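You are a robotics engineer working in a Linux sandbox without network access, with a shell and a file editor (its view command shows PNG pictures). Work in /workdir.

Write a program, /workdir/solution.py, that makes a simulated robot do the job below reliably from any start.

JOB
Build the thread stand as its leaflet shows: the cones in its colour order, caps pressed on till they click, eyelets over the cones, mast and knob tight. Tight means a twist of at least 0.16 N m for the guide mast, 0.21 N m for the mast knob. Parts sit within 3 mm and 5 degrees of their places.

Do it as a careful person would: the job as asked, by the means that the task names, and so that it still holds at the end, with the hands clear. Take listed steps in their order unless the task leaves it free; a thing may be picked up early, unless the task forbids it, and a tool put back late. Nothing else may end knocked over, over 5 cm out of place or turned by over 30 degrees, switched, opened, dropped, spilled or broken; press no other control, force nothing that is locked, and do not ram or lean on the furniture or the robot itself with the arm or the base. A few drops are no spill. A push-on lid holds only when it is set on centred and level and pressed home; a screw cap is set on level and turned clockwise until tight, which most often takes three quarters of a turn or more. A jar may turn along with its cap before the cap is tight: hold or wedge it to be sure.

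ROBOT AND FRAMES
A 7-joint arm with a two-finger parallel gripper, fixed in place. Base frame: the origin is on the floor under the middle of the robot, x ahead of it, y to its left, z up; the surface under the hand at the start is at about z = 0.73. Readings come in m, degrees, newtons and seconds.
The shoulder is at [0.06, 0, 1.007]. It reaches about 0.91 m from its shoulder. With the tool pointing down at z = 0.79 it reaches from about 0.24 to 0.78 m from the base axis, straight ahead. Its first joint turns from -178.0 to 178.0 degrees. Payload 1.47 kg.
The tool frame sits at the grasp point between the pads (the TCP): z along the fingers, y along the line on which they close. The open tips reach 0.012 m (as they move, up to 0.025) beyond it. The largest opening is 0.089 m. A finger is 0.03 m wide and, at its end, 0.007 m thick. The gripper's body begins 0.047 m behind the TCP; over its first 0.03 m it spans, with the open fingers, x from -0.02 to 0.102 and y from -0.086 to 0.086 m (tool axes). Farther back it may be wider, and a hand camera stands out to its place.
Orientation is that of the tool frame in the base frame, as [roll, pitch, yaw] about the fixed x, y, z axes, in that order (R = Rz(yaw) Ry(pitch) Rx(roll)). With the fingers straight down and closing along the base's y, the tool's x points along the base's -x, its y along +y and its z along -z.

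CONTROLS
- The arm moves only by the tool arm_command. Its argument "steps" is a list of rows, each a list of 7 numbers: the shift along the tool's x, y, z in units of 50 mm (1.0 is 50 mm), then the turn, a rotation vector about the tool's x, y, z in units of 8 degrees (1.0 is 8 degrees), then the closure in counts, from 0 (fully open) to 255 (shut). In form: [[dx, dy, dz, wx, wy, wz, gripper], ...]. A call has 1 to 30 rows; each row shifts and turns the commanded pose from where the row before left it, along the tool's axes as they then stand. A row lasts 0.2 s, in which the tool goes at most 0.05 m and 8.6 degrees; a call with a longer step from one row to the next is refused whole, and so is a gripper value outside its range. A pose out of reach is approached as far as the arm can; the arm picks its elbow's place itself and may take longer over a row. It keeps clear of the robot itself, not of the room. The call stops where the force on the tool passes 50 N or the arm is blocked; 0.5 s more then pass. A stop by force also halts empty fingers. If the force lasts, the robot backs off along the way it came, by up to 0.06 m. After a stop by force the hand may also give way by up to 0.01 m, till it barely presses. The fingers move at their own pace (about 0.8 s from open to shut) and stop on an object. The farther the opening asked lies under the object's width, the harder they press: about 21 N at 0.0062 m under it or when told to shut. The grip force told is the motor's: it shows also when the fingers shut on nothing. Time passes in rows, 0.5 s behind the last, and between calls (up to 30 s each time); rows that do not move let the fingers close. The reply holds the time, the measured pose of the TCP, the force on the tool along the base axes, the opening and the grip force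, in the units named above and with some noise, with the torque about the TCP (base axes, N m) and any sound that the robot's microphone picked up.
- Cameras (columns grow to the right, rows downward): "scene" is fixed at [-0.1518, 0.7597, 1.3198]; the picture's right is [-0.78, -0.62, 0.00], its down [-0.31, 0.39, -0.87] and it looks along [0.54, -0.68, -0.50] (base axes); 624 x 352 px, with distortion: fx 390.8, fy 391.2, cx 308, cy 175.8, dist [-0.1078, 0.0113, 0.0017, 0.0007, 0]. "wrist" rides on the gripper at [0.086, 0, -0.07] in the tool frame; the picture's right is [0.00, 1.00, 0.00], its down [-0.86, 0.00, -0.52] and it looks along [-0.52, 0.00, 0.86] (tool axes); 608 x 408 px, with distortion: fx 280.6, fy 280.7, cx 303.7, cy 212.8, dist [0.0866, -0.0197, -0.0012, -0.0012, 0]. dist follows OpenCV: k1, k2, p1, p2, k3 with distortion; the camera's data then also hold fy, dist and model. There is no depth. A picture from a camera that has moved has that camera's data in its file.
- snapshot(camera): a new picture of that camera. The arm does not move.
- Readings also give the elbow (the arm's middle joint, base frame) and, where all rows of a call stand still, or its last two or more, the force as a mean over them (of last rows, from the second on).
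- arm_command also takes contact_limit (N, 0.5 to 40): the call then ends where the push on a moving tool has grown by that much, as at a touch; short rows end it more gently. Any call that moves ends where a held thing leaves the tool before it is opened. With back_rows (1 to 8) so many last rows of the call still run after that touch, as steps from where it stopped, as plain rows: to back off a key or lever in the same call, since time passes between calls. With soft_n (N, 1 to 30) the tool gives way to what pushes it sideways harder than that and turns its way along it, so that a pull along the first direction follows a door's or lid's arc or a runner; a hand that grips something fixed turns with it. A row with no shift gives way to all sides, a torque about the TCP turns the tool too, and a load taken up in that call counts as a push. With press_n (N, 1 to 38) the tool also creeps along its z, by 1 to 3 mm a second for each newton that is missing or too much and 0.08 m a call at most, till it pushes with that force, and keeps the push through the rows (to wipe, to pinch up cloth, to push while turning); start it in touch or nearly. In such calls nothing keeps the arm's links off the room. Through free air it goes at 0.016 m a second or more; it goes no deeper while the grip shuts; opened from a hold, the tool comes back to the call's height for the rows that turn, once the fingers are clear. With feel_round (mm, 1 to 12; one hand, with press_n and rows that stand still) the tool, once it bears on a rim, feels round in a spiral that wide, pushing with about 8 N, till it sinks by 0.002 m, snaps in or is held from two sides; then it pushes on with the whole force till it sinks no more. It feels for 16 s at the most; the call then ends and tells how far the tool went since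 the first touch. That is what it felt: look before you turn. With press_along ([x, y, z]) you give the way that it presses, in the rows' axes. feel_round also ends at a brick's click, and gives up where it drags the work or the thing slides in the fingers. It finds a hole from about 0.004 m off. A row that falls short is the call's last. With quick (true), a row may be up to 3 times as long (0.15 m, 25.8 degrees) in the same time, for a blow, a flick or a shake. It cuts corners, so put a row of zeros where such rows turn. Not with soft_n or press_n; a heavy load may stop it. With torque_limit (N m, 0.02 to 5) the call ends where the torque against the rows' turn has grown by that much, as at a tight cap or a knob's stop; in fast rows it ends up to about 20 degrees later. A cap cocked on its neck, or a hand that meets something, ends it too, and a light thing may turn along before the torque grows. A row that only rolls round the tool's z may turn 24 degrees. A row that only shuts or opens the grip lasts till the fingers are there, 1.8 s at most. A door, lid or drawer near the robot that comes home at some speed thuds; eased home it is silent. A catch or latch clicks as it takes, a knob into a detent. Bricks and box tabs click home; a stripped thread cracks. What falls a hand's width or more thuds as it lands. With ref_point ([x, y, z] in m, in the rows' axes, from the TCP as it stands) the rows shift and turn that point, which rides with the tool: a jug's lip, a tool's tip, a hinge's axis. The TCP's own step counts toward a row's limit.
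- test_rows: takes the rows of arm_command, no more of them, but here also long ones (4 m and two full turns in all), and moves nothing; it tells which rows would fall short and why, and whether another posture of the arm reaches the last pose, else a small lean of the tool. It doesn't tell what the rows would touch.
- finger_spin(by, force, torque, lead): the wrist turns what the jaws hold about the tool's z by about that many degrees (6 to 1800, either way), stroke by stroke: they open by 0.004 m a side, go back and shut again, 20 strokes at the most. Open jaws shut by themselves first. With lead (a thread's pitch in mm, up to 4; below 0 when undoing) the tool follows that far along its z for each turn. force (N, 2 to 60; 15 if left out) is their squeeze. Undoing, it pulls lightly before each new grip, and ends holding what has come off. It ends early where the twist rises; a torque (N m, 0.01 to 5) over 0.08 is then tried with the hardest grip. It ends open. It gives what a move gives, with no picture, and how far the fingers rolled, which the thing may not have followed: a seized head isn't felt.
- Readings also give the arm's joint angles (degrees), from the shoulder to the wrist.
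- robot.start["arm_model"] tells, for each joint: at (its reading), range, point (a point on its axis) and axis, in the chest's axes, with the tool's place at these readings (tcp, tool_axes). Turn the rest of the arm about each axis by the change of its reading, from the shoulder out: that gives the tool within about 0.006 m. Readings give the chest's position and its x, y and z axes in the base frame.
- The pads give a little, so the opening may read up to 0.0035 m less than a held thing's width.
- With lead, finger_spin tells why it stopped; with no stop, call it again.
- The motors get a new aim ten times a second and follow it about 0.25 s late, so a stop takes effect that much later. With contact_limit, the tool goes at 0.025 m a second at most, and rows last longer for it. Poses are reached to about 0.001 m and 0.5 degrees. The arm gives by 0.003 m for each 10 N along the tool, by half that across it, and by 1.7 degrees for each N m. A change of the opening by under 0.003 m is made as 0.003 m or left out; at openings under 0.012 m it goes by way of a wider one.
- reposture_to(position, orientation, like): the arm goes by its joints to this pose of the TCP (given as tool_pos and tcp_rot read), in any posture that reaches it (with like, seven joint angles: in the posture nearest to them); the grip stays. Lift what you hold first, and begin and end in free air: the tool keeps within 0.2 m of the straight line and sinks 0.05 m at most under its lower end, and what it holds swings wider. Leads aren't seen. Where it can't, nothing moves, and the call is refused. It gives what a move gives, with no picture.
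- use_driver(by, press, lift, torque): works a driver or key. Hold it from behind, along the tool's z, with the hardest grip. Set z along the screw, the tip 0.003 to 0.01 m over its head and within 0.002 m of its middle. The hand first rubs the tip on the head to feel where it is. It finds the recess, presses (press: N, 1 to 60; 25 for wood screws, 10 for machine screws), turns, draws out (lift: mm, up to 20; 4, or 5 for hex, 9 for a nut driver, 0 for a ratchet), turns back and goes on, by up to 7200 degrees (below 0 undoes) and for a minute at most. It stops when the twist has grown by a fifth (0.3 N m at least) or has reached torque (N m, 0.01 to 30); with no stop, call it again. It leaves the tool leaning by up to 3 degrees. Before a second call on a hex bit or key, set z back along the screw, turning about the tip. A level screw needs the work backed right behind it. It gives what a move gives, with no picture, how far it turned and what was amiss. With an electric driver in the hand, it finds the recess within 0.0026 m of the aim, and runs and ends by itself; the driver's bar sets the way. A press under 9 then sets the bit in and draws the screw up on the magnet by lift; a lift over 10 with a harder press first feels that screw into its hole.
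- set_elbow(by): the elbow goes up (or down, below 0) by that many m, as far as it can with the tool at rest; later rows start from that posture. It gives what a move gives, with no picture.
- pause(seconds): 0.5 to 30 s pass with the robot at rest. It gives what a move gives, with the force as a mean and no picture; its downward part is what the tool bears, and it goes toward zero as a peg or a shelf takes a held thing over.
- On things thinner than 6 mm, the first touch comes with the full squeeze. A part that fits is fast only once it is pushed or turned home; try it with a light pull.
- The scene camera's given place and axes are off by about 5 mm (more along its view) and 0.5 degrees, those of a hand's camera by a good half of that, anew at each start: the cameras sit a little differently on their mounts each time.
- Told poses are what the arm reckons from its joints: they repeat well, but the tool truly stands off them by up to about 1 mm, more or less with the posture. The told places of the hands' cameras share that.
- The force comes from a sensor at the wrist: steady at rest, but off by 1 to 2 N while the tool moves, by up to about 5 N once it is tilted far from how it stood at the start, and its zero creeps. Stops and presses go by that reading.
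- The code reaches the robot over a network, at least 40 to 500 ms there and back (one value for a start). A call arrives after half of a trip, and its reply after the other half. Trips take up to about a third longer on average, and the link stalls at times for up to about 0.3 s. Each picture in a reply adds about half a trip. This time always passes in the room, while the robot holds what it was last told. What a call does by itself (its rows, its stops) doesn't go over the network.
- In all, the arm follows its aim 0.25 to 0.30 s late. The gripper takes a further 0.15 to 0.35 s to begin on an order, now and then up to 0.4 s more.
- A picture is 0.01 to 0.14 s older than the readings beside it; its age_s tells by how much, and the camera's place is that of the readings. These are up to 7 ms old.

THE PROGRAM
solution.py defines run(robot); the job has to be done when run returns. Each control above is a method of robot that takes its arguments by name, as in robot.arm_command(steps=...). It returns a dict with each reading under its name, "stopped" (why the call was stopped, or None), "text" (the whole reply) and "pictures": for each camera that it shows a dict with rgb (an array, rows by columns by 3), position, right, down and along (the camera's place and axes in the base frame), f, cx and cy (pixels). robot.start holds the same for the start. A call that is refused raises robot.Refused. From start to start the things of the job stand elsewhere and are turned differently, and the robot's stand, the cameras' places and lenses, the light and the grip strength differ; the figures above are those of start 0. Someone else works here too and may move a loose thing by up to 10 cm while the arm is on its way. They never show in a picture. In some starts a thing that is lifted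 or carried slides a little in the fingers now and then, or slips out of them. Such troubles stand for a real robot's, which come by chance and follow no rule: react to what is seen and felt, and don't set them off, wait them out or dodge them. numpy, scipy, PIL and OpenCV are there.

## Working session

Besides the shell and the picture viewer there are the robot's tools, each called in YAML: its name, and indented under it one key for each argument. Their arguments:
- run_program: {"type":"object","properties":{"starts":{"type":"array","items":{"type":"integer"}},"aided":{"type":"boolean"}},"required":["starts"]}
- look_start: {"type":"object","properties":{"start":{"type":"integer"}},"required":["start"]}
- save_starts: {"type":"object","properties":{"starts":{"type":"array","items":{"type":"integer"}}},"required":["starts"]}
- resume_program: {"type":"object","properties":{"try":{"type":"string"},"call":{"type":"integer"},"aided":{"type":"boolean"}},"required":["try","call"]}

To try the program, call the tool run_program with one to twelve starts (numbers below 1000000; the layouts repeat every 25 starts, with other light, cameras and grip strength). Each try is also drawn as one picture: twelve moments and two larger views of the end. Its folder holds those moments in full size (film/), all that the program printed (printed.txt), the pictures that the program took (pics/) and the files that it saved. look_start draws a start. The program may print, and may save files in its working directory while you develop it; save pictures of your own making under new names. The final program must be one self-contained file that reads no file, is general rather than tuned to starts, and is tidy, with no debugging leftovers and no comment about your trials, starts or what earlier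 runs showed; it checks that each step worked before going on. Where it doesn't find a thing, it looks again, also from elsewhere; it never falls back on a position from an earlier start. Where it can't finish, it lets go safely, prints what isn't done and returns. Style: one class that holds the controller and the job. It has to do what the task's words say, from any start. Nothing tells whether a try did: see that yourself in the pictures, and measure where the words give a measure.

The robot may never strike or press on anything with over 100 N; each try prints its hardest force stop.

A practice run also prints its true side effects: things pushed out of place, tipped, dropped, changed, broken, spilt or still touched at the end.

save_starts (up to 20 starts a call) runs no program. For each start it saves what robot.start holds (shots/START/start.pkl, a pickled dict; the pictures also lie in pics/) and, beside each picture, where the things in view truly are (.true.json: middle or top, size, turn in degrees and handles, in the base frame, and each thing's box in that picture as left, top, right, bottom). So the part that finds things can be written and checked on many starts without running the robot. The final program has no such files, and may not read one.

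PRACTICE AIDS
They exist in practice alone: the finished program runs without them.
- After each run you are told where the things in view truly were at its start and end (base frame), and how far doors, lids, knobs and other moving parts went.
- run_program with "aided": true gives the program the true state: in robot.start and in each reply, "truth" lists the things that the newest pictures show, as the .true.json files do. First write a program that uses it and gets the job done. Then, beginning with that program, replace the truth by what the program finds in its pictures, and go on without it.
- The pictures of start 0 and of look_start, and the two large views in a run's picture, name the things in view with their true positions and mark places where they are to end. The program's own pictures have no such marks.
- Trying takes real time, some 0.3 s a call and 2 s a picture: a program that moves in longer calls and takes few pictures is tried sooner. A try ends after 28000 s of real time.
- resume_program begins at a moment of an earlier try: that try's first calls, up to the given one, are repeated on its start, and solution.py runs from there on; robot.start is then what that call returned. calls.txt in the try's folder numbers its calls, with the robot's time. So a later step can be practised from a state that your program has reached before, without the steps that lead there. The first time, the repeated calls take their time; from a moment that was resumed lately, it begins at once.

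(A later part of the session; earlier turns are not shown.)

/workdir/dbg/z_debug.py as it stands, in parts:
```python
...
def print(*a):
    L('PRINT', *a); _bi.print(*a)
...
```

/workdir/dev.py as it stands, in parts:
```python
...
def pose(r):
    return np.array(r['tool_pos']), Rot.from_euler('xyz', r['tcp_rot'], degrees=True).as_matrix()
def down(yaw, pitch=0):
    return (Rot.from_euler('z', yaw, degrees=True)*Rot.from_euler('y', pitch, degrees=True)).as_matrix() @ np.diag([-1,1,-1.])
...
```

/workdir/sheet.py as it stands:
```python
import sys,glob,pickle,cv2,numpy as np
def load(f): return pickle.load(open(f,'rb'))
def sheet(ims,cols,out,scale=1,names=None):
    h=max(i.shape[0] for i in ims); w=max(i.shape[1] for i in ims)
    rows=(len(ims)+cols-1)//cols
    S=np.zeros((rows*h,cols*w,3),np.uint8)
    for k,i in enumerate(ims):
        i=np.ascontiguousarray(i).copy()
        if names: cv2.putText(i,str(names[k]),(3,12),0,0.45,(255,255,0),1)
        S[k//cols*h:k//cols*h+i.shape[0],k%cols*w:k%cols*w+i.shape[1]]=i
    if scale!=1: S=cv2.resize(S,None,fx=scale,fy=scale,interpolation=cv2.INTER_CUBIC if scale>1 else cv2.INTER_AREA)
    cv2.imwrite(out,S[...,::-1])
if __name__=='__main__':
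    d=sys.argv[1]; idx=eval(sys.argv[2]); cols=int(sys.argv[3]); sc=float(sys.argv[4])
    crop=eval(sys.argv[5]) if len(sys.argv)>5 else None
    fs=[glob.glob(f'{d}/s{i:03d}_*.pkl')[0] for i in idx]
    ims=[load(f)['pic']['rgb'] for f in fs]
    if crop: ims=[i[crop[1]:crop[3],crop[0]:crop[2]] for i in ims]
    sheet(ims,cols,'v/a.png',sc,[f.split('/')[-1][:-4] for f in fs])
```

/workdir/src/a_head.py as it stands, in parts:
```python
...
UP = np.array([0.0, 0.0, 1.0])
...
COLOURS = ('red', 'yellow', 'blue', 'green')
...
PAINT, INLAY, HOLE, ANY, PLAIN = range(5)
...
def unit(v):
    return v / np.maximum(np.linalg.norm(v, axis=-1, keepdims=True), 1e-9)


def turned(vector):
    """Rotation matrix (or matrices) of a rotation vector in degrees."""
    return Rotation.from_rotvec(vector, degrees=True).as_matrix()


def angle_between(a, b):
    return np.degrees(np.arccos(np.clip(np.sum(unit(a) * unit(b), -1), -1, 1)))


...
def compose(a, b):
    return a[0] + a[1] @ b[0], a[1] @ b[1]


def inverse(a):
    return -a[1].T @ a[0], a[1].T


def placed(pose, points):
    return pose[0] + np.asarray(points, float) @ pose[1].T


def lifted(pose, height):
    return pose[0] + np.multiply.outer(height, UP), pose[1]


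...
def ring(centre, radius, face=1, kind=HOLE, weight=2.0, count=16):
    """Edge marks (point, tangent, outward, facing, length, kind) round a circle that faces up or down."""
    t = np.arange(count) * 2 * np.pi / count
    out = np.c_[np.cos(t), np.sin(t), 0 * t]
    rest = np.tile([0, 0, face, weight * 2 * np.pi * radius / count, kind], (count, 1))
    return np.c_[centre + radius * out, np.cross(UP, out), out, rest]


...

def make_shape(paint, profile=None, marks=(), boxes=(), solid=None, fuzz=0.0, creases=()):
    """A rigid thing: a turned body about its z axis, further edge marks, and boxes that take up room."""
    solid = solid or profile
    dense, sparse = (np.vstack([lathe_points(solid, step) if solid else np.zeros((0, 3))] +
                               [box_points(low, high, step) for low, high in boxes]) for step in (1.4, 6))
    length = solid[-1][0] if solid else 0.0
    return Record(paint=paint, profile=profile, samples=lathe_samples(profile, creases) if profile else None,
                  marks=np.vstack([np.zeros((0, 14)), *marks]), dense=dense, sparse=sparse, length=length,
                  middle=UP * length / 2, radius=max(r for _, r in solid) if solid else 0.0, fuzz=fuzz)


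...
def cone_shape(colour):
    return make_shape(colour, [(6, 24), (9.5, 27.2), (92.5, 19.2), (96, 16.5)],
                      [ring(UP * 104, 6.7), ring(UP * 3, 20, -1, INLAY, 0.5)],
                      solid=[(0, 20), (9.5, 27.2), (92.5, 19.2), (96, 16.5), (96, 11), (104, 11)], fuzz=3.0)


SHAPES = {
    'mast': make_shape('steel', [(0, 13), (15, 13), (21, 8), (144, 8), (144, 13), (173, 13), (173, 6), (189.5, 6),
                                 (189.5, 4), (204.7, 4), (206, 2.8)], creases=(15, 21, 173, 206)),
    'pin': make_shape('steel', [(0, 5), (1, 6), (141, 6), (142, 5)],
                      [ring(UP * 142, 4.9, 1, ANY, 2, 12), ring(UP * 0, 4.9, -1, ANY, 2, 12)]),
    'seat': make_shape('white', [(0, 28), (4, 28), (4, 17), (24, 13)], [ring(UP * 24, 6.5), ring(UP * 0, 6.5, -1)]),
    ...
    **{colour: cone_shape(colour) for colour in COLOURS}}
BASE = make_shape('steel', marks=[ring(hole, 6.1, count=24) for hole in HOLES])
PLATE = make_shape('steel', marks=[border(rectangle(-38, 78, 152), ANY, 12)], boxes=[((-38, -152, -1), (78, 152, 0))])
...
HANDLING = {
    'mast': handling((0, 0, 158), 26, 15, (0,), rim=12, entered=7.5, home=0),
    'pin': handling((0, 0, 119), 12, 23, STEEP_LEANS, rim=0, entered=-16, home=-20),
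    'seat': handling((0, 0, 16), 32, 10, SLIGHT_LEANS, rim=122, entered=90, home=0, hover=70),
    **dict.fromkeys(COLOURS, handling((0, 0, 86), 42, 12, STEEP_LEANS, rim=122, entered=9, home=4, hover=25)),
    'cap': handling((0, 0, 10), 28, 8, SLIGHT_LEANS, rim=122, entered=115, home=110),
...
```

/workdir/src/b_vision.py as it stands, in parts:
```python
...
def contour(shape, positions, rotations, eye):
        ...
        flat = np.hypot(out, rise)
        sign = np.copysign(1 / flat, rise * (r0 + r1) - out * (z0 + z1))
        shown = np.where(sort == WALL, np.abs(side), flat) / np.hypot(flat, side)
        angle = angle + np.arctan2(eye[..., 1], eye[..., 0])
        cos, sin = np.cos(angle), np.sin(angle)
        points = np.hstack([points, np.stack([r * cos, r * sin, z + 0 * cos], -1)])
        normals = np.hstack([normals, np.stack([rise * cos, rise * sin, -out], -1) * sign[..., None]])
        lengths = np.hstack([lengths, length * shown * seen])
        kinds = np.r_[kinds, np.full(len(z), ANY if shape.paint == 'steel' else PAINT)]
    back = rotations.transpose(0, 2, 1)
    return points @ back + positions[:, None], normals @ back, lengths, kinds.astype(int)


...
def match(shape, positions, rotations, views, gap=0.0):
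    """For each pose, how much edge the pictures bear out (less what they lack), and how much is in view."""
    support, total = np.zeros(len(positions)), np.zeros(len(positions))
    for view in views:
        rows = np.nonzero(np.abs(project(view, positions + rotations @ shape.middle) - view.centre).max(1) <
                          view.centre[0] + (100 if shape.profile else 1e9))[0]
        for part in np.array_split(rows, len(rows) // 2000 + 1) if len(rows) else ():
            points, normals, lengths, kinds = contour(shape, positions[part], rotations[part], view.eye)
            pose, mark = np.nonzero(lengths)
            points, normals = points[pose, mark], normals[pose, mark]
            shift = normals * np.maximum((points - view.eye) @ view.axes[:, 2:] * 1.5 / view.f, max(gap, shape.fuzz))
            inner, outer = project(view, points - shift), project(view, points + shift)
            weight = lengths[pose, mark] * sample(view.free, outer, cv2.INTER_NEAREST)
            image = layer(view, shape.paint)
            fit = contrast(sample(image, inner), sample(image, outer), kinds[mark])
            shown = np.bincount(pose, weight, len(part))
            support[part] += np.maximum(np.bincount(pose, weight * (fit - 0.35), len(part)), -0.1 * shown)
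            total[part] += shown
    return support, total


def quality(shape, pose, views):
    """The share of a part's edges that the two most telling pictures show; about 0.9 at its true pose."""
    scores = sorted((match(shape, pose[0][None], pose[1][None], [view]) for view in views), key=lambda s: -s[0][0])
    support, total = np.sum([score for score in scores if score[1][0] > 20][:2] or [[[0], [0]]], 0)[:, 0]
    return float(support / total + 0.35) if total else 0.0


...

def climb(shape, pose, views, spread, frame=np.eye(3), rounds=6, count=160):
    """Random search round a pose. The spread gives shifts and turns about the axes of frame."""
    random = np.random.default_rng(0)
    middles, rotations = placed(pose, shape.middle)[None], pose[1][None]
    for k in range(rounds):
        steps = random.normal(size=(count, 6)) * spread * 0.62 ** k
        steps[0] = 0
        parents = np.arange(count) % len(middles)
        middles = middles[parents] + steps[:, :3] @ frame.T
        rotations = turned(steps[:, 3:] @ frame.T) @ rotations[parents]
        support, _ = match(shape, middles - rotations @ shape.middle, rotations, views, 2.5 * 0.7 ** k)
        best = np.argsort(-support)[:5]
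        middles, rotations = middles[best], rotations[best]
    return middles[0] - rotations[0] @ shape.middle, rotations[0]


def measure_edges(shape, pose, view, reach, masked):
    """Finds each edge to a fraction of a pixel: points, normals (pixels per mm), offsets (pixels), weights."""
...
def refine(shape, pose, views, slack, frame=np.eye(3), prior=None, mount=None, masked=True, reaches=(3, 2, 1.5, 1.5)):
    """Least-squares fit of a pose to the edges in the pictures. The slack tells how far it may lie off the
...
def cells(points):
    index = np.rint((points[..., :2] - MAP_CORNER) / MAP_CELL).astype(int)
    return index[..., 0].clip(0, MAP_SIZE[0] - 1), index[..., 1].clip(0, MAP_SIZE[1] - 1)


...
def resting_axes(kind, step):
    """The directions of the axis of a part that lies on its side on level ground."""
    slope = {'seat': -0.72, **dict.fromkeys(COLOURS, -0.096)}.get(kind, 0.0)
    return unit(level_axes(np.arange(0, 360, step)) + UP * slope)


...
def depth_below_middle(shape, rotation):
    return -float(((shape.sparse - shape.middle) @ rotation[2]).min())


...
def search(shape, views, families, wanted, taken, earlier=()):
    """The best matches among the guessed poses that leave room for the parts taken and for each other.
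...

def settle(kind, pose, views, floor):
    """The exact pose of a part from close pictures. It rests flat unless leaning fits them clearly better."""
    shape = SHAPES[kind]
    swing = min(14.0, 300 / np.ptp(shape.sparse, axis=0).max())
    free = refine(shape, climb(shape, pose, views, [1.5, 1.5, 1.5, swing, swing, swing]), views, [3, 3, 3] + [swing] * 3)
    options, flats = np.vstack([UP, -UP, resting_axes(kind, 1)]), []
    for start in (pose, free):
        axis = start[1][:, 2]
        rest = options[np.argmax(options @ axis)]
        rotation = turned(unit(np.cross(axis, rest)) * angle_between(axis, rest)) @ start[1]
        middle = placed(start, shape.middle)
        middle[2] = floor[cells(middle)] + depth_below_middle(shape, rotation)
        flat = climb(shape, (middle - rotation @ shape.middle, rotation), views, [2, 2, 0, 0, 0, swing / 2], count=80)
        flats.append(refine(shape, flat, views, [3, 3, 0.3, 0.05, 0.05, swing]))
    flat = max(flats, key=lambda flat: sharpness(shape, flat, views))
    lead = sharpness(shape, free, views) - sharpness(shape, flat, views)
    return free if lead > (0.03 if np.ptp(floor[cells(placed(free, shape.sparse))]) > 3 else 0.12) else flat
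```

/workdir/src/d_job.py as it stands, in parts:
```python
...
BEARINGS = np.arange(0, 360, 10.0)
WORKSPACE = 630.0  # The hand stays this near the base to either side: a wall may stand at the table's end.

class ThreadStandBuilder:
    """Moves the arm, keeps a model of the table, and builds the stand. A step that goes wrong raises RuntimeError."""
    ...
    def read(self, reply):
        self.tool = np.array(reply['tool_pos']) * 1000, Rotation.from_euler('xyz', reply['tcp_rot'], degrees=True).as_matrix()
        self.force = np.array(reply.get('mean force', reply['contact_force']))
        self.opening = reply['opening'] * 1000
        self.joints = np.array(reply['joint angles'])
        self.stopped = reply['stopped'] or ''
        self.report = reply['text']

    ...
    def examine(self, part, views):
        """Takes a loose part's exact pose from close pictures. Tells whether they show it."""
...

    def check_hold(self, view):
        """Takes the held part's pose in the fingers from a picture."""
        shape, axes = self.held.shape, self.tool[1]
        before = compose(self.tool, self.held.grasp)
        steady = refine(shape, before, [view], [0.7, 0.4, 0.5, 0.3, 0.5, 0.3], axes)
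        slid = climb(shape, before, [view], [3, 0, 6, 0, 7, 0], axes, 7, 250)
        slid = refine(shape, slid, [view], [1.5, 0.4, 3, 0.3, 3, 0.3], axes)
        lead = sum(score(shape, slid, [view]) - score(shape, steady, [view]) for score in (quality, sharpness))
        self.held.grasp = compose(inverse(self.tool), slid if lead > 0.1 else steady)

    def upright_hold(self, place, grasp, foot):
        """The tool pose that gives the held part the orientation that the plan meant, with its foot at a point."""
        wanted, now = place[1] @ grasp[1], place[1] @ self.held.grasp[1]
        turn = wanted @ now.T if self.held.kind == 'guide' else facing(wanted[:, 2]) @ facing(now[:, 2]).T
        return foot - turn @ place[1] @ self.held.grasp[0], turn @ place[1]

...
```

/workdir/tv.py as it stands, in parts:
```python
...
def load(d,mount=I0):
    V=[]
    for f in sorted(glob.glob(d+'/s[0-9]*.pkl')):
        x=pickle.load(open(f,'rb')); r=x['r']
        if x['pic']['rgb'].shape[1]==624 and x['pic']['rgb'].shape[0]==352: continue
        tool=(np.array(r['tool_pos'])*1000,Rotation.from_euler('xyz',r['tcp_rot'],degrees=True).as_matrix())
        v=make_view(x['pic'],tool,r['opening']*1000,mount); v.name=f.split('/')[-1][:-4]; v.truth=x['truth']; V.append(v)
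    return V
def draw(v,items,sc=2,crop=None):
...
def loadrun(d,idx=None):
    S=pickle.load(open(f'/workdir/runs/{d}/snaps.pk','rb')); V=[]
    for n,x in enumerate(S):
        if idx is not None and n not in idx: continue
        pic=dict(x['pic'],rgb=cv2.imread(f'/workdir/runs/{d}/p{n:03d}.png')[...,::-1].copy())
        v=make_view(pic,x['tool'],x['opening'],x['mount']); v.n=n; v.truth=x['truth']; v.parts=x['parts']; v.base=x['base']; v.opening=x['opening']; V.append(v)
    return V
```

```bash
cd /workdir
cat > ev.py <<'E'
# collects examine and hold events with truth into ev.pk
from tv import *
import re
E=[];H=[]
def truth_of(v,k,mid):
    T=[t for t in v.truth if k in t['name'].split()]
    if not T: return None
    t=min(T,key=lambda t:np.linalg.norm(np.array(t['centre'])*1000-mid))
    return t if np.linalg.norm(np.array(t['centre'])*1000-mid)<25 else None
def mid_of(k,p): return placed(p,SHAPES[k].middle if k!='guide' else [-27.5,0,10])
for d in sys.argv[1:]:
    d=d.split('/')[-1]; S=pickle.load(open(f'runs/{d}/snaps.pk','rb')); took=False
    for l in open(f'runs/{d}/log.txt'):
        m=re.search(r'examine (\w+) (\w+) \[([\d, ]+)\] \[([-\d. ]+)\]',l)
        if m:
            k=m[1]; idx=eval('['+m[3]+']'); at=np.array(m[4].split(),float); x=S[idx[-1]]
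            p=min((p for kk,p,h in x['parts'] if kk==k and p is not None),key=lambda p:np.linalg.norm(mid_of(k,p)-at))
            t=truth_of(Record(truth=x['truth']),k,mid_of(k,p))
            if t: E.append((d,k,idx,p,t))
    first=None
    for n,x in enumerate(S):
        h=[(k,p) for k,p,hh in x['parts'] if hh]
        if not h: first=None; continue
        k,p=h[0]
        if first is None: first=compose(inverse(x['tool']),p); c=0
        c+=1
        p=compose(x['tool'],first); t=truth_of(Record(truth=x['truth']),k,mid_of(k,p))
        if t and c<3 and abs(angle_between(UP,p[1][:,2])-t['tilt'])<2.5: H.append((d,k,n,p,t))
pickle.dump((E,H),open('ev.pk','wb')); print(len(E),len(H))
E
python3 ev.py runs/012_start* runs/013_start*
cat > t33.py <<'E'
from tv import *
E,H=pickle.load(open('ev.pk','rb'))
def mid_of(k,p): return placed(p,SHAPES[k].middle if k!='guide' else [-27.5,0,10])
grp=lambda k:'cone' if k in COLOURS else k
kinds=sys.argv[2].split(',') if len(sys.argv)>2 else None
R={}; FX={}
rng=np.random.default_rng(1)
if 'e' in sys.argv[1]:
  for d,k,idx,p,t in E:
    if kinds and grp(k) not in kinds: continue
    if d not in FX: FX[d]=pickle.load(open(f'runs/{d}/fixed.pk','rb'))
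    V=loadrun(d,idx); b=ThreadStandBuilder.__new__(ThreadStandBuilder); b.floor=FX[d]['floor']; b.ground=FX[d]['ground']; b.base=V[-1].base
    part=Record(kind=k,shape=SHAPES[k],handling=HANDLING[k],pose=p); b.parts=[part]
    ok=b.examine(part,V); e=(mid_of(k,part.pose)-np.array(t['centre'])*1000); et=np.r_[e[:2],0]@V[-1].tool[1]; dt=angle_between(UP,part.pose[1][:,2])-t['tilt']
    if k=='pin': dt=min(abs(dt),abs(180-angle_between(UP,part.pose[1][:,2])-t['tilt']))
    R.setdefault(('E',grp(k)),[]).append([*et[:2],e[2],dt])
    if not ok or np.hypot(*e[:2])>2 or abs(dt)>5: print('E',d,k,idx,ok,et[:2],'%.1f %.1f'%(e[2],dt),'q%.2f'%quality(part.shape,part.pose,V))
if 'h' in sys.argv[1]:
  for d,k,n,p,t in H:
    if kinds and grp(k) not in kinds: continue
    v=loadrun(d,[n])[0]; true=p[0]+np.array(t['centre'])*1000-mid_of(k,p),p[1]
    for tag,off in (('0',np.zeros(3)),('s',UP*rng.uniform(3,14 if k not in ('cap','knob','guide','seat') else 6))):
        b=ThreadStandBuilder.__new__(ThreadStandBuilder); b.tool=v.tool; b.base=v.base
        prior=true[0]+off+v.tool[1][:,0]*rng.normal()*0.6+UP*rng.normal()*0.5,true[1]
        if np.linalg.norm(p[0]-true[0])<1.5 and tag=='0': prior=p
        b.parts=[Record(kind=kk,shape=SHAPES[kk],pose=pp,fitted=False) for kk,pp,h in v.parts if pp is not None and not h]
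        b.held=Record(kind=k,shape=SHAPES[k],handling=HANDLING[k],grasp=compose(inverse(v.tool),prior))
        b.check_hold(v); q=compose(v.tool,b.held.grasp)
        e=q[0]-true[0]; et=np.r_[e[:2],0]@v.tool[1]; dt=angle_between(q[1][:,2],true[1][:,2])
        R.setdefault(('H'+tag,grp(k)),[]).append([*et[:2],e[2],dt])
        if np.hypot(*e[:2])>2 or abs(e[2])>3 or dt>2: print('H'+tag,d,k,n,et[:2],'%.1f %.1f'%(e[2],dt),'off %.1f q%.2f qtrue%.2f'%(off[2],quality(SHAPES[k],q,[v]),quality(SHAPES[k],true,[v])))
for k,r in sorted(R.items()): r=np.array(r); print(k,len(r),'median',np.median(r,0),'sd',r.std(0))
E
python3 t33.py eh
```

```text
155 135
E 012_start0 pin [31] True [-3.71 -0.43] 0.8 5.0 q0.78
E 013_start0 yellow [52] True [-4.5  -0.69] 0.8 0.0 q0.91
E 013_start18 cap [75] True [-0.86  1.29] -1.0 -0.0 q0.81
E 013_start2 pin [27] True [-7.87 -0.71] 1.2 0.0 q0.71
E 013_start8 blue [52] True [-3.77  0.  ] 0.8 0.0 q0.82
Hs 012_start0 pin 12 [-6.84  0.11] -12.1 3.7 off 8.6 q0.73 qtrue0.78
Hs 012_start0 pin 15 [2.01 0.53] 7.6 0.6 off 7.7 q0.86 qtrue0.77
Hs 012_start0 pin 18 [-0.18  0.29] 11.0 0.1 off 11.3 q0.90 qtrue0.73
Hs 012_start20 pin 14 [-0.38  0.49] 7.8 0.1 off 8.0 q0.74 qtrue0.72
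Hs 012_start20 pin 17 [0.51 0.06] 9.9 0.0 off 11.3 q0.73 qtrue0.83
Hs 012_start20 pin 20 [-0.13 -0.06] 11.1 0.1 off 11.0 q0.82 qtrue0.88
Hs 012_start20 pin 23 [1.32 0.42] 4.6 0.1 off 4.3 q0.79 qtrue0.83
H0 012_start20 seat 44 [-11.43  -0.17] -1.8 0.4 off 0.0 q0.71 qtrue0.25
Hs 012_start20 seat 44 [-11.23  -0.15] -1.8 0.3 off 5.4 q0.71 qtrue0.25
Hs 012_start20 red 49 [-0.05 -0.15] 2.4 2.6 off 12.4 q0.84 qtrue0.85
H0 012_start20 yellow 52 [-11.28  -0.05] -14.0 3.2 off 0.0 q0.86 qtrue0.73
Hs 012_start20 yellow 52 [-11.39  -0.09] -14.0 3.3 off 3.1 q0.86 qtrue0.73
Hs 012_start20 green 65 [-2.39 -0.8 ] -0.3 3.0 off 8.3 q0.84 qtrue0.86
Hs 012_start20 cap 77 [ 3.45 -0.44] 8.7 13.7 off 5.5 q0.77 qtrue0.44
Hs 012_start5 pin 12 [-0.75  0.59] 4.3 0.1 off 4.2 q0.73 qtrue0.80
Hs 012_start5 pin 15 [-7.17  0.42] -12.6 2.3 off 7.7 q0.74 qtrue0.70
Hs 013_start0 pin 12 [ 1.06 -0.7 ] 9.2 0.4 off 9.0 q0.74 qtrue0.65
Hs 013_start0 pin 13 [ 0.97 -0.09] 3.3 0.2 off 3.8 q0.86 qtrue0.77
Hs 013_start0 pin 16 [ 7.09 -0.28] -12.9 8.0 off 7.1 q0.86 qtrue0.72
Hs 013_start0 pin 17 [-0.26  0.8 ] -2.5 2.4 off 12.2 q0.90 qtrue0.79
Hs 013_start0 pin 20 [0.56 0.41] 3.7 0.3 off 4.2 q0.82 qtrue0.86
Hs 013_start0 pin 21 [7.09 0.32] 0.4 3.9 off 9.3 q0.88 qtrue0.72
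Hs 013_start0 pin 24 [-0.16  0.18] 9.0 0.1 off 9.6 q0.73 qtrue0.73
Hs 013_start0 pin 25 [ 2.38 -0.42] -10.4 5.4 off 8.4 q0.83 qtrue0.65
Hs 013_start0 seat 42 [-4.58  0.08] -1.8 3.2 off 3.7 q0.77 qtrue0.61
Hs 013_start0 seat 47 [-4.26 -0.03] -2.0 2.4 off 5.1 q0.63 qtrue0.65
Hs 013_start0 red 50 [ 0.99 -0.1 ] 5.0 0.4 off 5.2 q0.66 qtrue0.85
Hs 013_start0 yellow 53 [-3.52 -0.05] -2.8 1.5 off 7.2 q0.88 qtrue0.85
Hs 013_start0 green 60 [-4.74 -0.34] 9.0 7.1 off 13.0 q0.83 qtrue0.82
Hs 013_start11 pin 12 [ 0.18 -0.2 ] 5.6 0.5 off 5.8 q0.81 qtrue0.78
Hs 013_start11 pin 13 [ 0.79 -0.23] -7.0 2.0 off 8.8 q0.94 qtrue0.69
Hs 013_start11 pin 16 [5.12 0.07] -0.9 4.6 off 9.3 q0.87 qtrue0.74
Hs 013_start11 pin 17 [ 3.89 -0.3 ] -4.9 7.5 off 4.6 q0.87 qtrue0.71
Hs 013_start11 pin 22 [-3.7   0.28] -5.8 3.9 off 4.9 q0.88 qtrue0.75
H0 013_start11 pin 23 [ 3.1  -0.46] -2.1 4.9 off 0.0 q0.90 qtrue0.76
Hs 013_start11 pin 23 [ 4.35 -0.41] 2.0 2.0 off 13.5 q0.99 qtrue0.76
Hs 013_start11 pin 29 [-0.37 -0.15] -11.8 4.1 off 5.9 q0.89 qtrue0.71
Hs 013_start11 red 46 [-8.53  0.65] -6.1 2.0 off 6.7 q0.86 qtrue0.86
Hs 013_start11 blue 52 [-2.51 -0.13] -0.6 0.6 off 8.1 q0.74 qtrue0.78
H0 013_start11 green 55 [-2.    0.49] 0.3 0.4 off 0.0 q0.81 qtrue0.77
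Hs 013_start11 green 55 [-2.16  0.48] 0.0 0.4 off 11.9 q0.81 qtrue0.77
Hs 013_start11 cap 61 [-2.95  0.39] 0.8 22.0 off 5.8 q0.81 qtrue0.76
Hs 013_start18 pin 12 [-4.21  0.1 ] -9.3 0.4 off 10.1 q0.96 qtrue0.76
Hs 013_start18 pin 13 [-0.49 -0.67] -12.4 3.6 off 4.5 q0.97 qtrue0.84
Hs 013_start18 pin 16 [-0.36  0.18] 10.0 0.1 off 10.0 q0.78 qtrue0.99
Hs 013_start18 pin 17 [5.65 0.1 ] 0.1 2.1 off 9.3 q1.00 qtrue0.98
Hs 013_start18 pin 22 [-0.9   0.59] 11.6 0.1 off 11.2 q0.84 qtrue1.00
Hs 013_start18 pin 23 [ 1.15 -0.02] -14.6 6.8 off 9.9 q0.93 qtrue0.99
Hs 013_start18 pin 26 [9.6  0.35] -6.4 8.0 off 8.3 q0.68 qtrue0.80
Hs 013_start18 pin 27 [ 3.93 -0.28] 0.2 5.4 off 13.0 q0.80 qtrue0.75
Hs 013_start18 seat 30 [1.27 0.61] 11.6 18.9 off 4.1 q0.41 qtrue0.25
Hs 013_start18 seat 35 [-3.72  0.37] -3.5 2.3 off 3.2 q0.56 qtrue0.39
Hs 013_start18 seat 40 [-10.23  -0.57] -2.9 1.7 off 3.5 q0.78 qtrue0.62
Hs 013_start18 seat 47 [3.84 0.23] 26.5 14.6 off 5.0 q0.73 qtrue0.30
Hs 013_start18 red 50 [-2.18 -0.54] -1.2 2.1 off 4.3 q0.86 qtrue0.84
Hs 013_start18 yellow 53 [-3.39 -0.47] -1.3 3.0 off 13.4 q0.73 qtrue0.69
Hs 013_start18 blue 56 [-0.51 -0.26] 3.4 3.3 off 7.2 q0.65 qtrue0.63
Hs 013_start18 cap 63 [-3.43  0.32] -2.6 9.4 off 5.4 q0.92 qtrue0.84
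Hs 013_start18 cap 71 [-1.    0.17] -0.9 2.0 off 5.9 q0.82 qtrue0.77
Hs 013_start18 cap 89 [-2.86 -0.16] -0.8 3.5 off 3.5 q0.60 qtrue0.56
Hs 013_start18 cap 90 [-16.17  -0.12] 5.8 2.1 off 6.0 q0.62 qtrue0.48
Hs 013_start2 pin 12 [ 1.41 -0.12] 7.7 0.3 off 7.8 q0.91 qtrue0.78
Hs 013_start2 pin 13 [ 1.29 -0.46] 6.1 0.4 off 5.9 q0.94 qtrue0.76
Hs 013_start2 pin 16 [-0.06 -0.05] 7.5 0.3 off 7.6 q0.91 qtrue0.76
Hs 013_start2 pin 17 [-0.16 -0.39] 12.5 0.1 off 12.6 q0.95 qtrue0.76
Hs 013_start2 pin 22 [-0.93  0.17] 8.6 0.1 off 9.1 q0.92 qtrue0.82
Hs 013_start2 pin 23 [1.08 0.03] 8.2 0.2 off 7.7 q0.98 qtrue0.75
Hs 013_start2 pin 28 [0.29 0.14] 14.1 0.1 off 13.1 q0.83 qtrue0.72
Hs 013_start2 pin 29 [-0.51  0.18] 8.7 0.2 off 9.1 q0.75 qtrue0.72
Hs 013_start5 pin 12 [ 1.43 -1.16] 8.0 0.7 off 7.3 q0.90 qtrue0.53
Hs 013_start5 pin 13 [ 0.36 -0.56] 13.4 0.1 off 13.6 q0.90 qtrue0.77
Hs 013_start5 pin 16 [ 0.76 -0.37] 6.2 0.5 off 6.0 q0.83 qtrue0.70
Hs 013_start5 pin 17 [ 5.32 -0.57] 1.6 2.9 off 12.9 q0.95 qtrue0.66
Hs 013_start5 pin 20 [ 1.52 -0.02] 7.3 0.5 off 7.6 q0.72 qtrue0.81
Hs 013_start5 pin 26 [-0.09 -0.21] 12.3 0.0 off 12.7 q0.84 qtrue0.73
Hs 013_start5 pin 27 [ 6.17 -0.01] 2.0 2.4 off 12.6 q0.91 qtrue0.68
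Hs 013_start5 seat 45 [ 2.68 -0.06] 23.9 14.4 off 5.2 q0.65 qtrue0.25
H0 013_start5 red 48 [-1.14  0.56] 3.2 1.4 off 0.0 q0.87 qtrue0.86
Hs 013_start5 red 48 [-0.81  0.55] 3.0 0.8 off 4.5 q0.87 qtrue0.86
Hs 013_start5 yellow 51 [-4.9   0.54] -6.8 1.6 off 8.5 q0.83 qtrue0.75
Hs 013_start5 blue 58 [-5.28 -0.14] 0.6 4.0 off 11.0 q0.87 qtrue0.84
Hs 013_start5 green 61 [-1.74 -0.02] -5.2 4.0 off 13.9 q0.86 qtrue0.85
Hs 013_start5 cap 72 [ 1.63 -0.7 ] 3.4 0.0 off 4.5 q0.97 qtrue0.74
Hs 013_start5 cap 77 [1.04 0.08] 3.1 0.1 off 3.5 q0.98 qtrue0.49
Hs 013_start8 pin 12 [0.54 0.01] 8.7 0.1 off 9.0 q0.74 qtrue0.79
Hs 013_start8 pin 13 [ 6.14 -0.04] 1.8 2.4 off 8.5 q0.83 qtrue0.56
Hs 013_start8 pin 16 [ 0.61 -0.24] 8.5 0.3 off 9.0 q0.73 qtrue0.79
H0 013_start8 pin 17 [ 0.38 -0.  ] -14.9 8.7 off 0.0 q0.84 qtrue0.74
Hs 013_start8 pin 17 [ 5.18 -0.11] -0.6 4.0 off 13.8 q0.88 qtrue0.74
Hs 013_start8 pin 20 [-0.44  0.72] 13.5 0.2 off 13.9 q0.77 qtrue0.60
Hs 013_start8 pin 21 [5.92 0.25] -0.5 3.3 off 6.7 q0.79 qtrue0.79
Hs 013_start8 pin 24 [ 7.13 -0.08] -3.6 7.4 off 5.6 q0.76 qtrue0.79
Hs 013_start8 pin 25 [ 4.62 -0.47] -0.0 2.9 off 4.8 q0.85 qtrue0.65
Hs 013_start8 seat 43 [ 1.32 -0.17] 3.2 0.1 off 3.5 q0.58 qtrue0.46
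Hs 013_start8 red 47 [-2.2   0.41] -1.0 1.5 off 5.4 q0.85 qtrue0.86
Hs 013_start8 yellow 50 [-1.21  0.32] -3.7 0.4 off 12.0 q0.86 qtrue0.85
Hs 013_start8 blue 54 [-7.58 -0.4 ] -4.0 2.7 off 7.1 q0.80 qtrue0.76
Hs 013_start8 green 69 [-1.24  0.41] -0.3 2.1 off 13.8 q0.85 qtrue0.76
Hs 013_start8 cap 75 [-0.74 -0.01] -0.6 2.4 off 5.4 q0.94 qtrue0.89
Hs 013_start8 cap 78 [-2.01  0.2 ] -0.7 1.4 off 4.9 q1.00 qtrue0.91
Hs 013_start8 cap 83 [ 0.66 -0.01] -1.3 4.2 off 5.3 q1.00 qtrue0.75
('E', 'cap') 36 median [0.32 0.07 0.68 0.  ] sd [0.54 0.6  0.88 0.26]
('E', 'cone') 24 median [-0.38 -0.17  0.83  0.01] sd [1.19 0.45 0.7  0.04]
('E', 'guide') 5 median [ 0.18 -0.04  0.85  0.01] sd [0.55 0.41 0.16 0.  ]
('E', 'pin') 50 median [ 0.09 -0.15  0.93  0.01] sd [1.29 0.44 0.63 0.71]
('E', 'seat') 40 median [ 0.2  -0.13  1.07  0.  ] sd [0.47 0.36 0.68 0.18]
('H0', 'cap') 21 median [-0.03  0.08  0.73  0.16] sd [0.59 0.4  0.59 0.29]
('H0', 'cone') 25 median [-0.58 -0.05  0.62  0.27] sd [2.18 0.61 2.98 0.62]
('H0', 'guide') 8 median [-0.35 -0.17  0.23  0.36] sd [0.48 0.44 0.23 0.14]
('H0', 'pin') 57 median [-0.22 -0.04  0.74  0.27] sd [0.71 0.43 2.16 1.26]
('H0', 'seat') 24 median [-0.14  0.06  1.21  0.13] sd [2.35 0.38 0.93 0.09]
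('Hs', 'cap') 21 median [-0.48 -0.01  0.78  1.37] sd [3.77 0.33 2.49 5.32]
('Hs', 'cone') 25 median [-2.16 -0.09 -0.56  1.57] sd [2.87 0.43 4.3  1.6 ]
('Hs', 'guide') 8 median [-0.49 -0.16 -0.12  0.61] sd [0.49 0.43 0.4  0.14]
('Hs', 'pin') 57 median [ 0.61 -0.02  3.68  0.49] sd [3.23 0.39 7.85 2.33]
('Hs', 'seat') 24 median [0.17 0.05 1.82 0.3 ] sd [3.5  0.3  7.17 5.19]
```

```bash
cd /workdir; cp -r src src_013; python3 - <<'E'
import re
s=open('src/a_head.py').read()
s=s.replace('''def make_shape(paint, profile=None, marks=(), boxes=(), solid=None, fuzz=0.0, creases=()):
    """A rigid thing: a turned body about its z axis, further edge marks, and boxes that take up room."""
    solid = solid or profile''','''def make_shape(paint, profile=None, marks=(), boxes=(), solid=None, fuzz=0.0, creases=(), painted=np.inf):
    """A rigid thing: a turned body about its z axis, painted up to some height, further edge marks, and boxes
    that take up room."""
    solid = solid or profile''')
s=s.replace('''middle=UP * length / 2, radius=max(r for _, r in solid) if solid else 0.0, fuzz=fuzz)
''','''middle=UP * length / 2, radius=max(r for _, r in solid) if solid else 0.0, fuzz=fuzz,
                  painted=-np.inf if paint == 'steel' else painted)


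def altered(shape, **changes):
    return Record(**{**vars(shape), **changes})
''')
s=s.replace('''    return make_shape(colour, [(6, 24), (9.5, 27.2), (92.5, 19.2), (96, 16.5)],
                      [ring(UP * 104, 6.7), ring(UP * 3, 20, -1, INLAY, 0.5)],
                      solid=[(0, 20), (9.5, 27.2), (92.5, 19.2), (96, 16.5), (96, 11), (104, 11)], fuzz=3.0)''',
'''    winding = [(9.5, 27.2), (92.5, 19.2), (96, 16.5), (96.1, 11), (104, 11)]
    return make_shape(colour, [(6, 24), *winding], [ring(UP * 104, 6.7), ring(UP * 3, 20, -1, INLAY, 0.5)],
                      solid=[(0, 20), *winding], fuzz=3.0, creases=(96.1, 104), painted=96)''')
open('src/a_head.py','w').write(s)
s=open('src/b_vision.py').read()
s=s.replace("np.full(len(z), ANY if shape.paint == 'steel' else PAINT)]","np.where(z > shape.painted, ANY, PAINT)]")
s=s.replace('''            shift = normals * np.maximum((points - view.eye) @ view.axes[:, 2:] * 1.5 / view.f, max(gap, shape.fuzz))
''','''            least = np.maximum(gap, shape.fuzz * (kinds[mark, None] == PAINT))
            shift = normals * np.maximum((points - view.eye) @ view.axes[:, 2:] * 1.5 / view.f, least)
''')
open('src/b_vision.py','w').write(s)
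E
cat > t34.py <<'E'
from tv import *
E,H=pickle.load(open('ev.pk','rb'))
def mid_of(k,p): return placed(p,SHAPES[k].middle if k!='guide' else [-27.5,0,10])
ims=[]
for a in sys.argv[1:]:
    d,n=a.split(':'); 
    for dd,k,nn,p,t in H:
        if dd==d and nn==int(n):
            v=loadrun(d,[nn])[0]; true=p[0]+np.array(t['centre'])*1000-mid_of(k,p),p[1]
            ims.append(draw(v,[(SHAPES[k],true)],2,(placed(true,SHAPES[k].middle*1.4),195)))
sheet(ims,4,'v/a.png')
E
python3 t34.py 012_start20:44 013_start18:30 013_start18:47 013_start5:45 012_start20:52 013_start11:55 013_start5:48 012_start20:77 013_start18:89 013_start5:77 013_start8:17 013_start5:12
```

```text
(no output)
```

View /workdir/v/a.png

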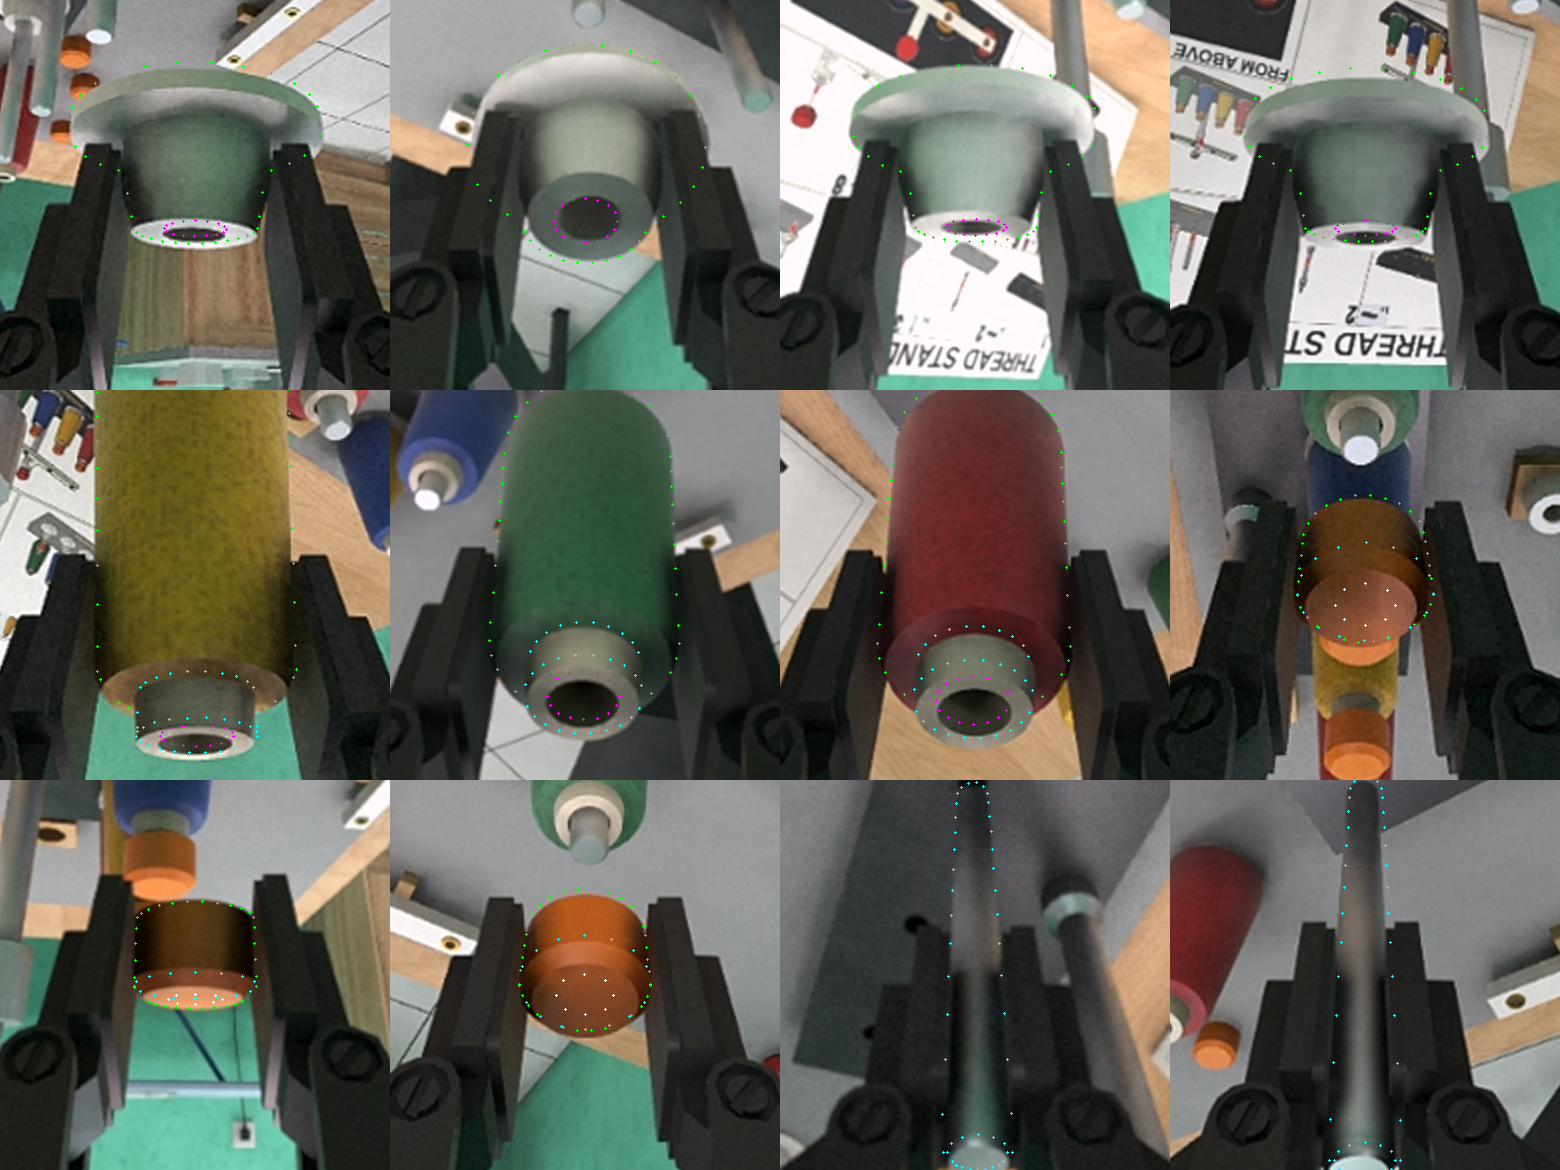

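```bash
cd /workdir; python3 - <<'E'
s=open('src/a_head.py').read()
s=s.replace('''BASE = make_shape(''','''# From close by, every crease shows, while a part in the hand's shadow hardly shows its paint.
CLOSE_SHAPES = {
    **SHAPES,
    'seat': make_shape('white', SHAPES['seat'].profile, SHAPES['seat'].marks, creases=(0, 4, 24)),
    'cap': make_shape('orange', SHAPES['cap'].profile, [ring(UP * 0, 6, -1)], creases=(0, 15.2, 18)),
    'knob': make_shape('red', [(0, 10), (6, 10), *SHAPES['knob'].profile], [ring(UP * 0, 4, -1)], creases=(0, 6, 19.5, 22))}
BASE = make_shape(''')
open('src/a_head.py','w').write(s)
s=open('src/b_vision.py').read()
s=s.replace('''def climb(''','''def evidence(shape, pose, views):
    """How many of a part's edge points lie within about a pixel of a clear edge in the pictures."""
    edges = [measure_edges(shape, pose, view, 2, True)[2:] for view in views]
    return float(sum(np.sum(weights * np.exp(-offsets ** 2 / 1.5)) for offsets, weights in edges))


def climb(''',1)
open('src/b_vision.py','w').write(s)
s=open('src/d_job.py').read()
a=s.index('    def check_hold'); b=s.index('    def upright_hold')
s=s[:a]+'''    def check_hold(self, view):
        """Takes the held part's pose in the fingers from a picture. It may have slid down."""
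        shape, axes = CLOSE_SHAPES[self.held.kind], self.tool[1]
        before = compose(self.tool, self.held.grasp)
        drops = np.arange(0, min(18, shape.length * 0.6), 1.0)
        poses = [refine(shape, lifted(before, -drop), [view], [0.7, 0.4, 0.7, 0.3, 0.4, 0.3], axes, reaches=(2.5, 1.5, 1.5))
                 for drop in drops]
        scores = np.array([evidence(shape, pose, [view]) for pose in poses])
        self.scores = scores
        best = np.argmax(scores - SLIDE_DOUBT * np.minimum(drops / 2, 1))
        self.held.grasp = compose(inverse(self.tool), poses[best])

'''+s[b:]
s=s.replace("WORKSPACE =","SLIDE_DOUBT = 4.0\nWORKSPACE =")
open('src/d_job.py','w').write(s)
s=open('t33.py').read()
s=s.replace("np.array(t['centre'])*1000","(np.array(t['centre'])*1000+UP*0.8)")
s=s.replace("if np.hypot(*e[:2])>2 or abs(e[2])>3 or dt>2: print('H'+tag,d,k,n,et[:2],'%.1f %.1f'%(e[2],dt),'off %.1f q%.2f qtrue%.2f'%(off[2],quality(SHAPES[k],q,[v]),quality(SHAPES[k],true,[v])))",
"if (np.hypot(*e[:2])>2 or abs(e[2])>2.5 or dt>2) and (shown:=shown+1)<14: print('H'+tag,d[:3],d[9:],k,n,et[:2],'%.1f %.1f'%(e[2],dt),'off %.1f'%off[2],b.scores.round().astype(int).tolist())")
s=s.replace("R={};","shown=0;R={};").replace("for k,r in sorted","print('bad',shown)\nfor k,r in sorted")
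open('t33.py','w').write(s)
E
time python3 t33.py h
```

```text
Hs 012 0 pin 12 [-2.16 -0.07] -4.1 0.6 off 8.6 [8, 8, 8, 8, 8, 13, 13, 13, 13, 13, 13, 13, 13, 15, 15, 9, 9, 12]
H0 012 20 pin 14 [-0.31  0.41] -17.2 0.3 off 0.0 [10, 10, 10, 9, 9, 8, 9, 9, 10, 11, 9, 13, 13, 13, 14, 13, 13, 14]
Hs 012 20 pin 14 [-0.29  0.59] 7.8 0.1 off 8.0 [8, 8, 8, 8, 7, 10, 10, 10, 10, 9, 10, 10, 10, 9, 9, 8, 9, 9]
Hs 012 20 pin 23 [1.54 0.4 ] 4.5 0.1 off 4.3 [12, 12, 13, 14, 14, 13, 12, 9, 11, 12, 13, 13, 16, 15, 15, 14, 14, 13]
Hs 012 5 pin 12 [-0.9   0.55] 4.3 0.1 off 4.2 [8, 9, 9, 11, 11, 11, 11, 11, 11, 11, 10, 9, 9, 9, 9, 10, 11, 10]
Hs 013 11 yellow 49 [ 2.2  -0.04] 2.4 0.3 off 3.9 [35, 38, 39, 40, 39, 23, 24, 25, 29, 29, 29, 27, 20, 19, 20, 19, 20, 22]
H0 013 11 green 55 [-1.95  0.47] -0.6 0.3 off 0.0 [48, 45, 21, 21, 22, 17, 21, 23, 22, 19, 14, 16, 15, 13, 14, 12, 10, 11]
Hs 013 18 pin 13 [-0.48 -0.74] -11.9 0.3 off 4.5 [18, 17, 17, 19, 19, 19, 23, 23, 22, 19, 21, 21, 22, 23, 23, 23, 23, 25]
bad 8
('H0', 'cap') 21 median [0.02 0.02 0.18 0.09] sd [0.5  0.45 0.61 0.13]
('H0', 'cone') 25 median [-0.45  0.01 -0.2   0.28] sd [0.78 0.58 0.68 0.14]
('H0', 'guide') 8 median [-0.36 -0.16 -0.52  0.38] sd [0.5  0.45 0.41 0.13]
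('H0', 'pin') 57 median [-0.25 -0.01  0.25  0.19] sd [0.43 0.43 2.36 0.14]
('H0', 'seat') 24 median [0.1  0.08 0.56 0.09] sd [0.5  0.39 0.77 0.13]
('Hs', 'cap') 21 median [-0.16  0.04 -0.13  0.08] sd [0.62 0.44 0.9  0.14]
('Hs', 'cone') 25 median [-0.31  0.08  0.04  0.4 ] sd [0.78 0.55 0.92 0.19]
('Hs', 'guide') 8 median [-0.38 -0.16 -0.74  0.48] sd [0.5  0.43 0.46 0.1 ]
('Hs', 'pin') 57 median [-0.25 -0.03  0.35  0.21] sd [0.66 0.41 2.31 0.11]
('Hs', 'seat') 24 median [0.08 0.05 0.55 0.09] sd [0.44 0.38 0.78 0.12]
real	0m24.690s
user	0m24.893s
sys	0m0.424s
```

```bash
cd /workdir; python3 - <<'E'
s=open('src/a_head.py').read()
s=s.replace('''    **SHAPES,
''','''    **SHAPES,
    'pin': make_shape('steel', SHAPES['pin'].profile, [ring(UP * 142, 4.9, 1, ANY, 3, 28), ring(UP * 0, 4.9, -1, ANY, 3, 28)]),
''')
open('src/a_head.py','w').write(s)
s=open('src/b_vision.py').read()
a=s.index('def settle')
s=s[:a]+'''def settle(kind, pose, views, floor):
    """The exact pose of a part from close pictures. It rests flat unless leaning fits them clearly better."""
    shape, close = SHAPES[kind], CLOSE_SHAPES[kind]

    def best_fit(starts, spread, slack):
        starts = [*starts, *(climb(shape, start, views, spread, count=100) for start in starts)]
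        fits = [refine(close, start, views, slack) for start in starts]
        return max(((evidence(close, fit, views), fit) for fit in fits), key=lambda item: item[0])

    def flattened(start):
        options = np.vstack([UP, -UP, resting_axes(kind, 1)])
        axis, middle = start[1][:, 2], placed(start, shape.middle)
        rest = options[np.argmax(options @ axis)]
        rotation = turned(unit(np.cross(axis, rest)) * angle_between(axis, rest)) @ start[1]
        middle[2] = floor[cells(middle)] + depth_below_middle(shape, rotation)
        return middle - rotation @ shape.middle, rotation

    swing = min(14.0, 300 / np.ptp(shape.sparse, axis=0).max())
    free_score, free = best_fit([pose], [1.5] * 3 + [swing] * 3, [3] * 3 + [swing] * 3)
    flat_score, flat = best_fit([flattened(pose), flattened(free)], [2, 2, 0, 0, 0, swing / 2], [3, 3, 0.3, 0.05, 0.05, swing])
    uneven = np.ptp(floor[cells(placed(free, shape.sparse))]) > 3
    return free if free_score > flat_score * (1.05 if uneven else 1.25) + 1 else flat
'''
open('src/b_vision.py','w').write(s)
E
time python3 t33.py eh
```

```text
E 012_start0 pin [31] True [-5.83 -0.56] 0.0 5.0 q0.85
E 013_start18 cap [75] True [-0.88  1.27] -1.8 -0.0 q0.82
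H0 012 0 pin 12 [ 0.19 -0.18] -8.2 0.4 off 0.0 [13, 13, 13, 15, 15, 9, 9, 16, 19, 15, 12, 13, 16, 18, 17, 16, 15, 13]
Hs 012 0 pin 12 [-2.13 -0.1 ] -4.1 0.6 off 8.6 [8, 8, 8, 8, 8, 13, 13, 13, 13, 13, 13, 13, 13, 20, 20, 10, 10, 15]
H0 012 0 pin 15 [-0.27  0.61] -9.7 0.1 off 0.0 [15, 15, 18, 18, 16, 18, 18, 16, 17, 19, 19, 14, 14, 14, 13, 13, 15, 17]
Hs 012 0 pin 15 [0.84 0.52] -9.3 0.2 off 7.7 [11, 11, 14, 14, 15, 15, 15, 15, 15, 15, 18, 16, 17, 17, 16, 17, 19, 20]
H0 012 20 pin 14 [1.07 0.53] -11.7 0.4 off 0.0 [10, 10, 10, 9, 9, 8, 9, 10, 11, 12, 11, 16, 17, 17, 16, 15, 17, 15]
Hs 012 20 pin 14 [-0.29  0.59] 7.8 0.1 off 8.0 [8, 8, 8, 8, 7, 10, 10, 10, 10, 9, 10, 10, 10, 9, 9, 9, 9, 12]
H0 012 20 pin 17 [0.24 0.18] -11.3 0.1 off 0.0 [14, 14, 14, 13, 8, 8, 13, 13, 14, 16, 19, 22, 22, 19, 18, 15, 16, 15]
H0 012 20 pin 20 [-0.11 -0.12] -16.9 0.2 off 0.0 [13, 13, 14, 14, 11, 10, 11, 12, 13, 12, 13, 14, 15, 16, 16, 16, 16, 17]
H0 012 20 pin 23 [-1.2   0.48] -15.6 0.2 off 0.0 [13, 14, 14, 15, 14, 13, 13, 13, 14, 17, 19, 18, 17, 19, 20, 19, 20, 18]
Hs 012 20 pin 23 [1.03 0.45] -9.3 0.1 off 4.3 [12, 12, 13, 14, 14, 13, 12, 9, 11, 12, 13, 14, 15, 17, 19, 17, 17, 13]
Hs 012 5 pin 12 [-0.81  0.65] -12.8 0.2 off 4.2 [8, 9, 9, 11, 11, 11, 11, 11, 11, 11, 10, 9, 10, 9, 10, 12, 12, 13]
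Hs 013 11 yellow 49 [ 2.2  -0.04] 2.4 0.3 off 3.9 [35, 38, 39, 40, 39, 23, 24, 25, 29, 29, 29, 27, 20, 19, 20, 19, 20, 22]
H0 013 11 green 55 [-1.95  0.47] -0.6 0.3 off 0.0 [48, 45, 21, 21, 22, 17, 21, 23, 22, 19, 14, 16, 15, 13, 14, 12, 10, 11]
bad 15
('E', 'cap') 36 median [ 0.23  0.07 -0.09  0.  ] sd [0.54 0.58 0.89 0.21]
('E', 'cone') 24 median [-0.22 -0.14  0.03  0.01] sd [0.58 0.44 0.71 0.  ]
('E', 'guide') 5 median [ 0.18 -0.04  0.05  0.01] sd [0.55 0.41 0.15 0.01]
('E', 'pin') 50 median [ 0.01 -0.16  0.15  0.01] sd [0.92 0.43 0.62 0.7 ]
('E', 'seat') 40 median [ 0.18 -0.11  0.22  0.  ] sd [0.45 0.37 0.7  0.14]
('H0', 'cap') 21 median [0.02 0.02 0.18 0.09] sd [0.5  0.45 0.61 0.13]
('H0', 'cone') 25 median [-0.45  0.01 -0.2   0.28] sd [0.78 0.58 0.68 0.14]
('H0', 'guide') 8 median [-0.36 -0.16 -0.52  0.38] sd [0.5  0.45 0.41 0.13]
('H0', 'pin') 57 median [-0.17 -0.01  0.13  0.19] sd [0.5  0.44 3.97 0.15]
('H0', 'seat') 24 median [0.1  0.08 0.56 0.09] sd [0.5  0.39 0.77 0.13]
('Hs', 'cap') 21 median [-0.16  0.04 -0.13  0.08] sd [0.62 0.44 0.9  0.14]
('Hs', 'cone') 25 median [-0.31  0.08  0.04  0.4 ] sd [0.78 0.55 0.92 0.19]
('Hs', 'guide') 8 median [-0.38 -0.16 -0.74  0.48] sd [0.5  0.43 0.46 0.1 ]
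('Hs', 'pin') 57 median [-0.21 -0.03  0.33  0.23] sd [0.66 0.41 2.99 0.13]
('Hs', 'seat') 24 median [0.08 0.05 0.55 0.09] sd [0.44 0.38 0.78 0.12]
real	1m6.271s
user	1m7.140s
sys	0m0.623s
```

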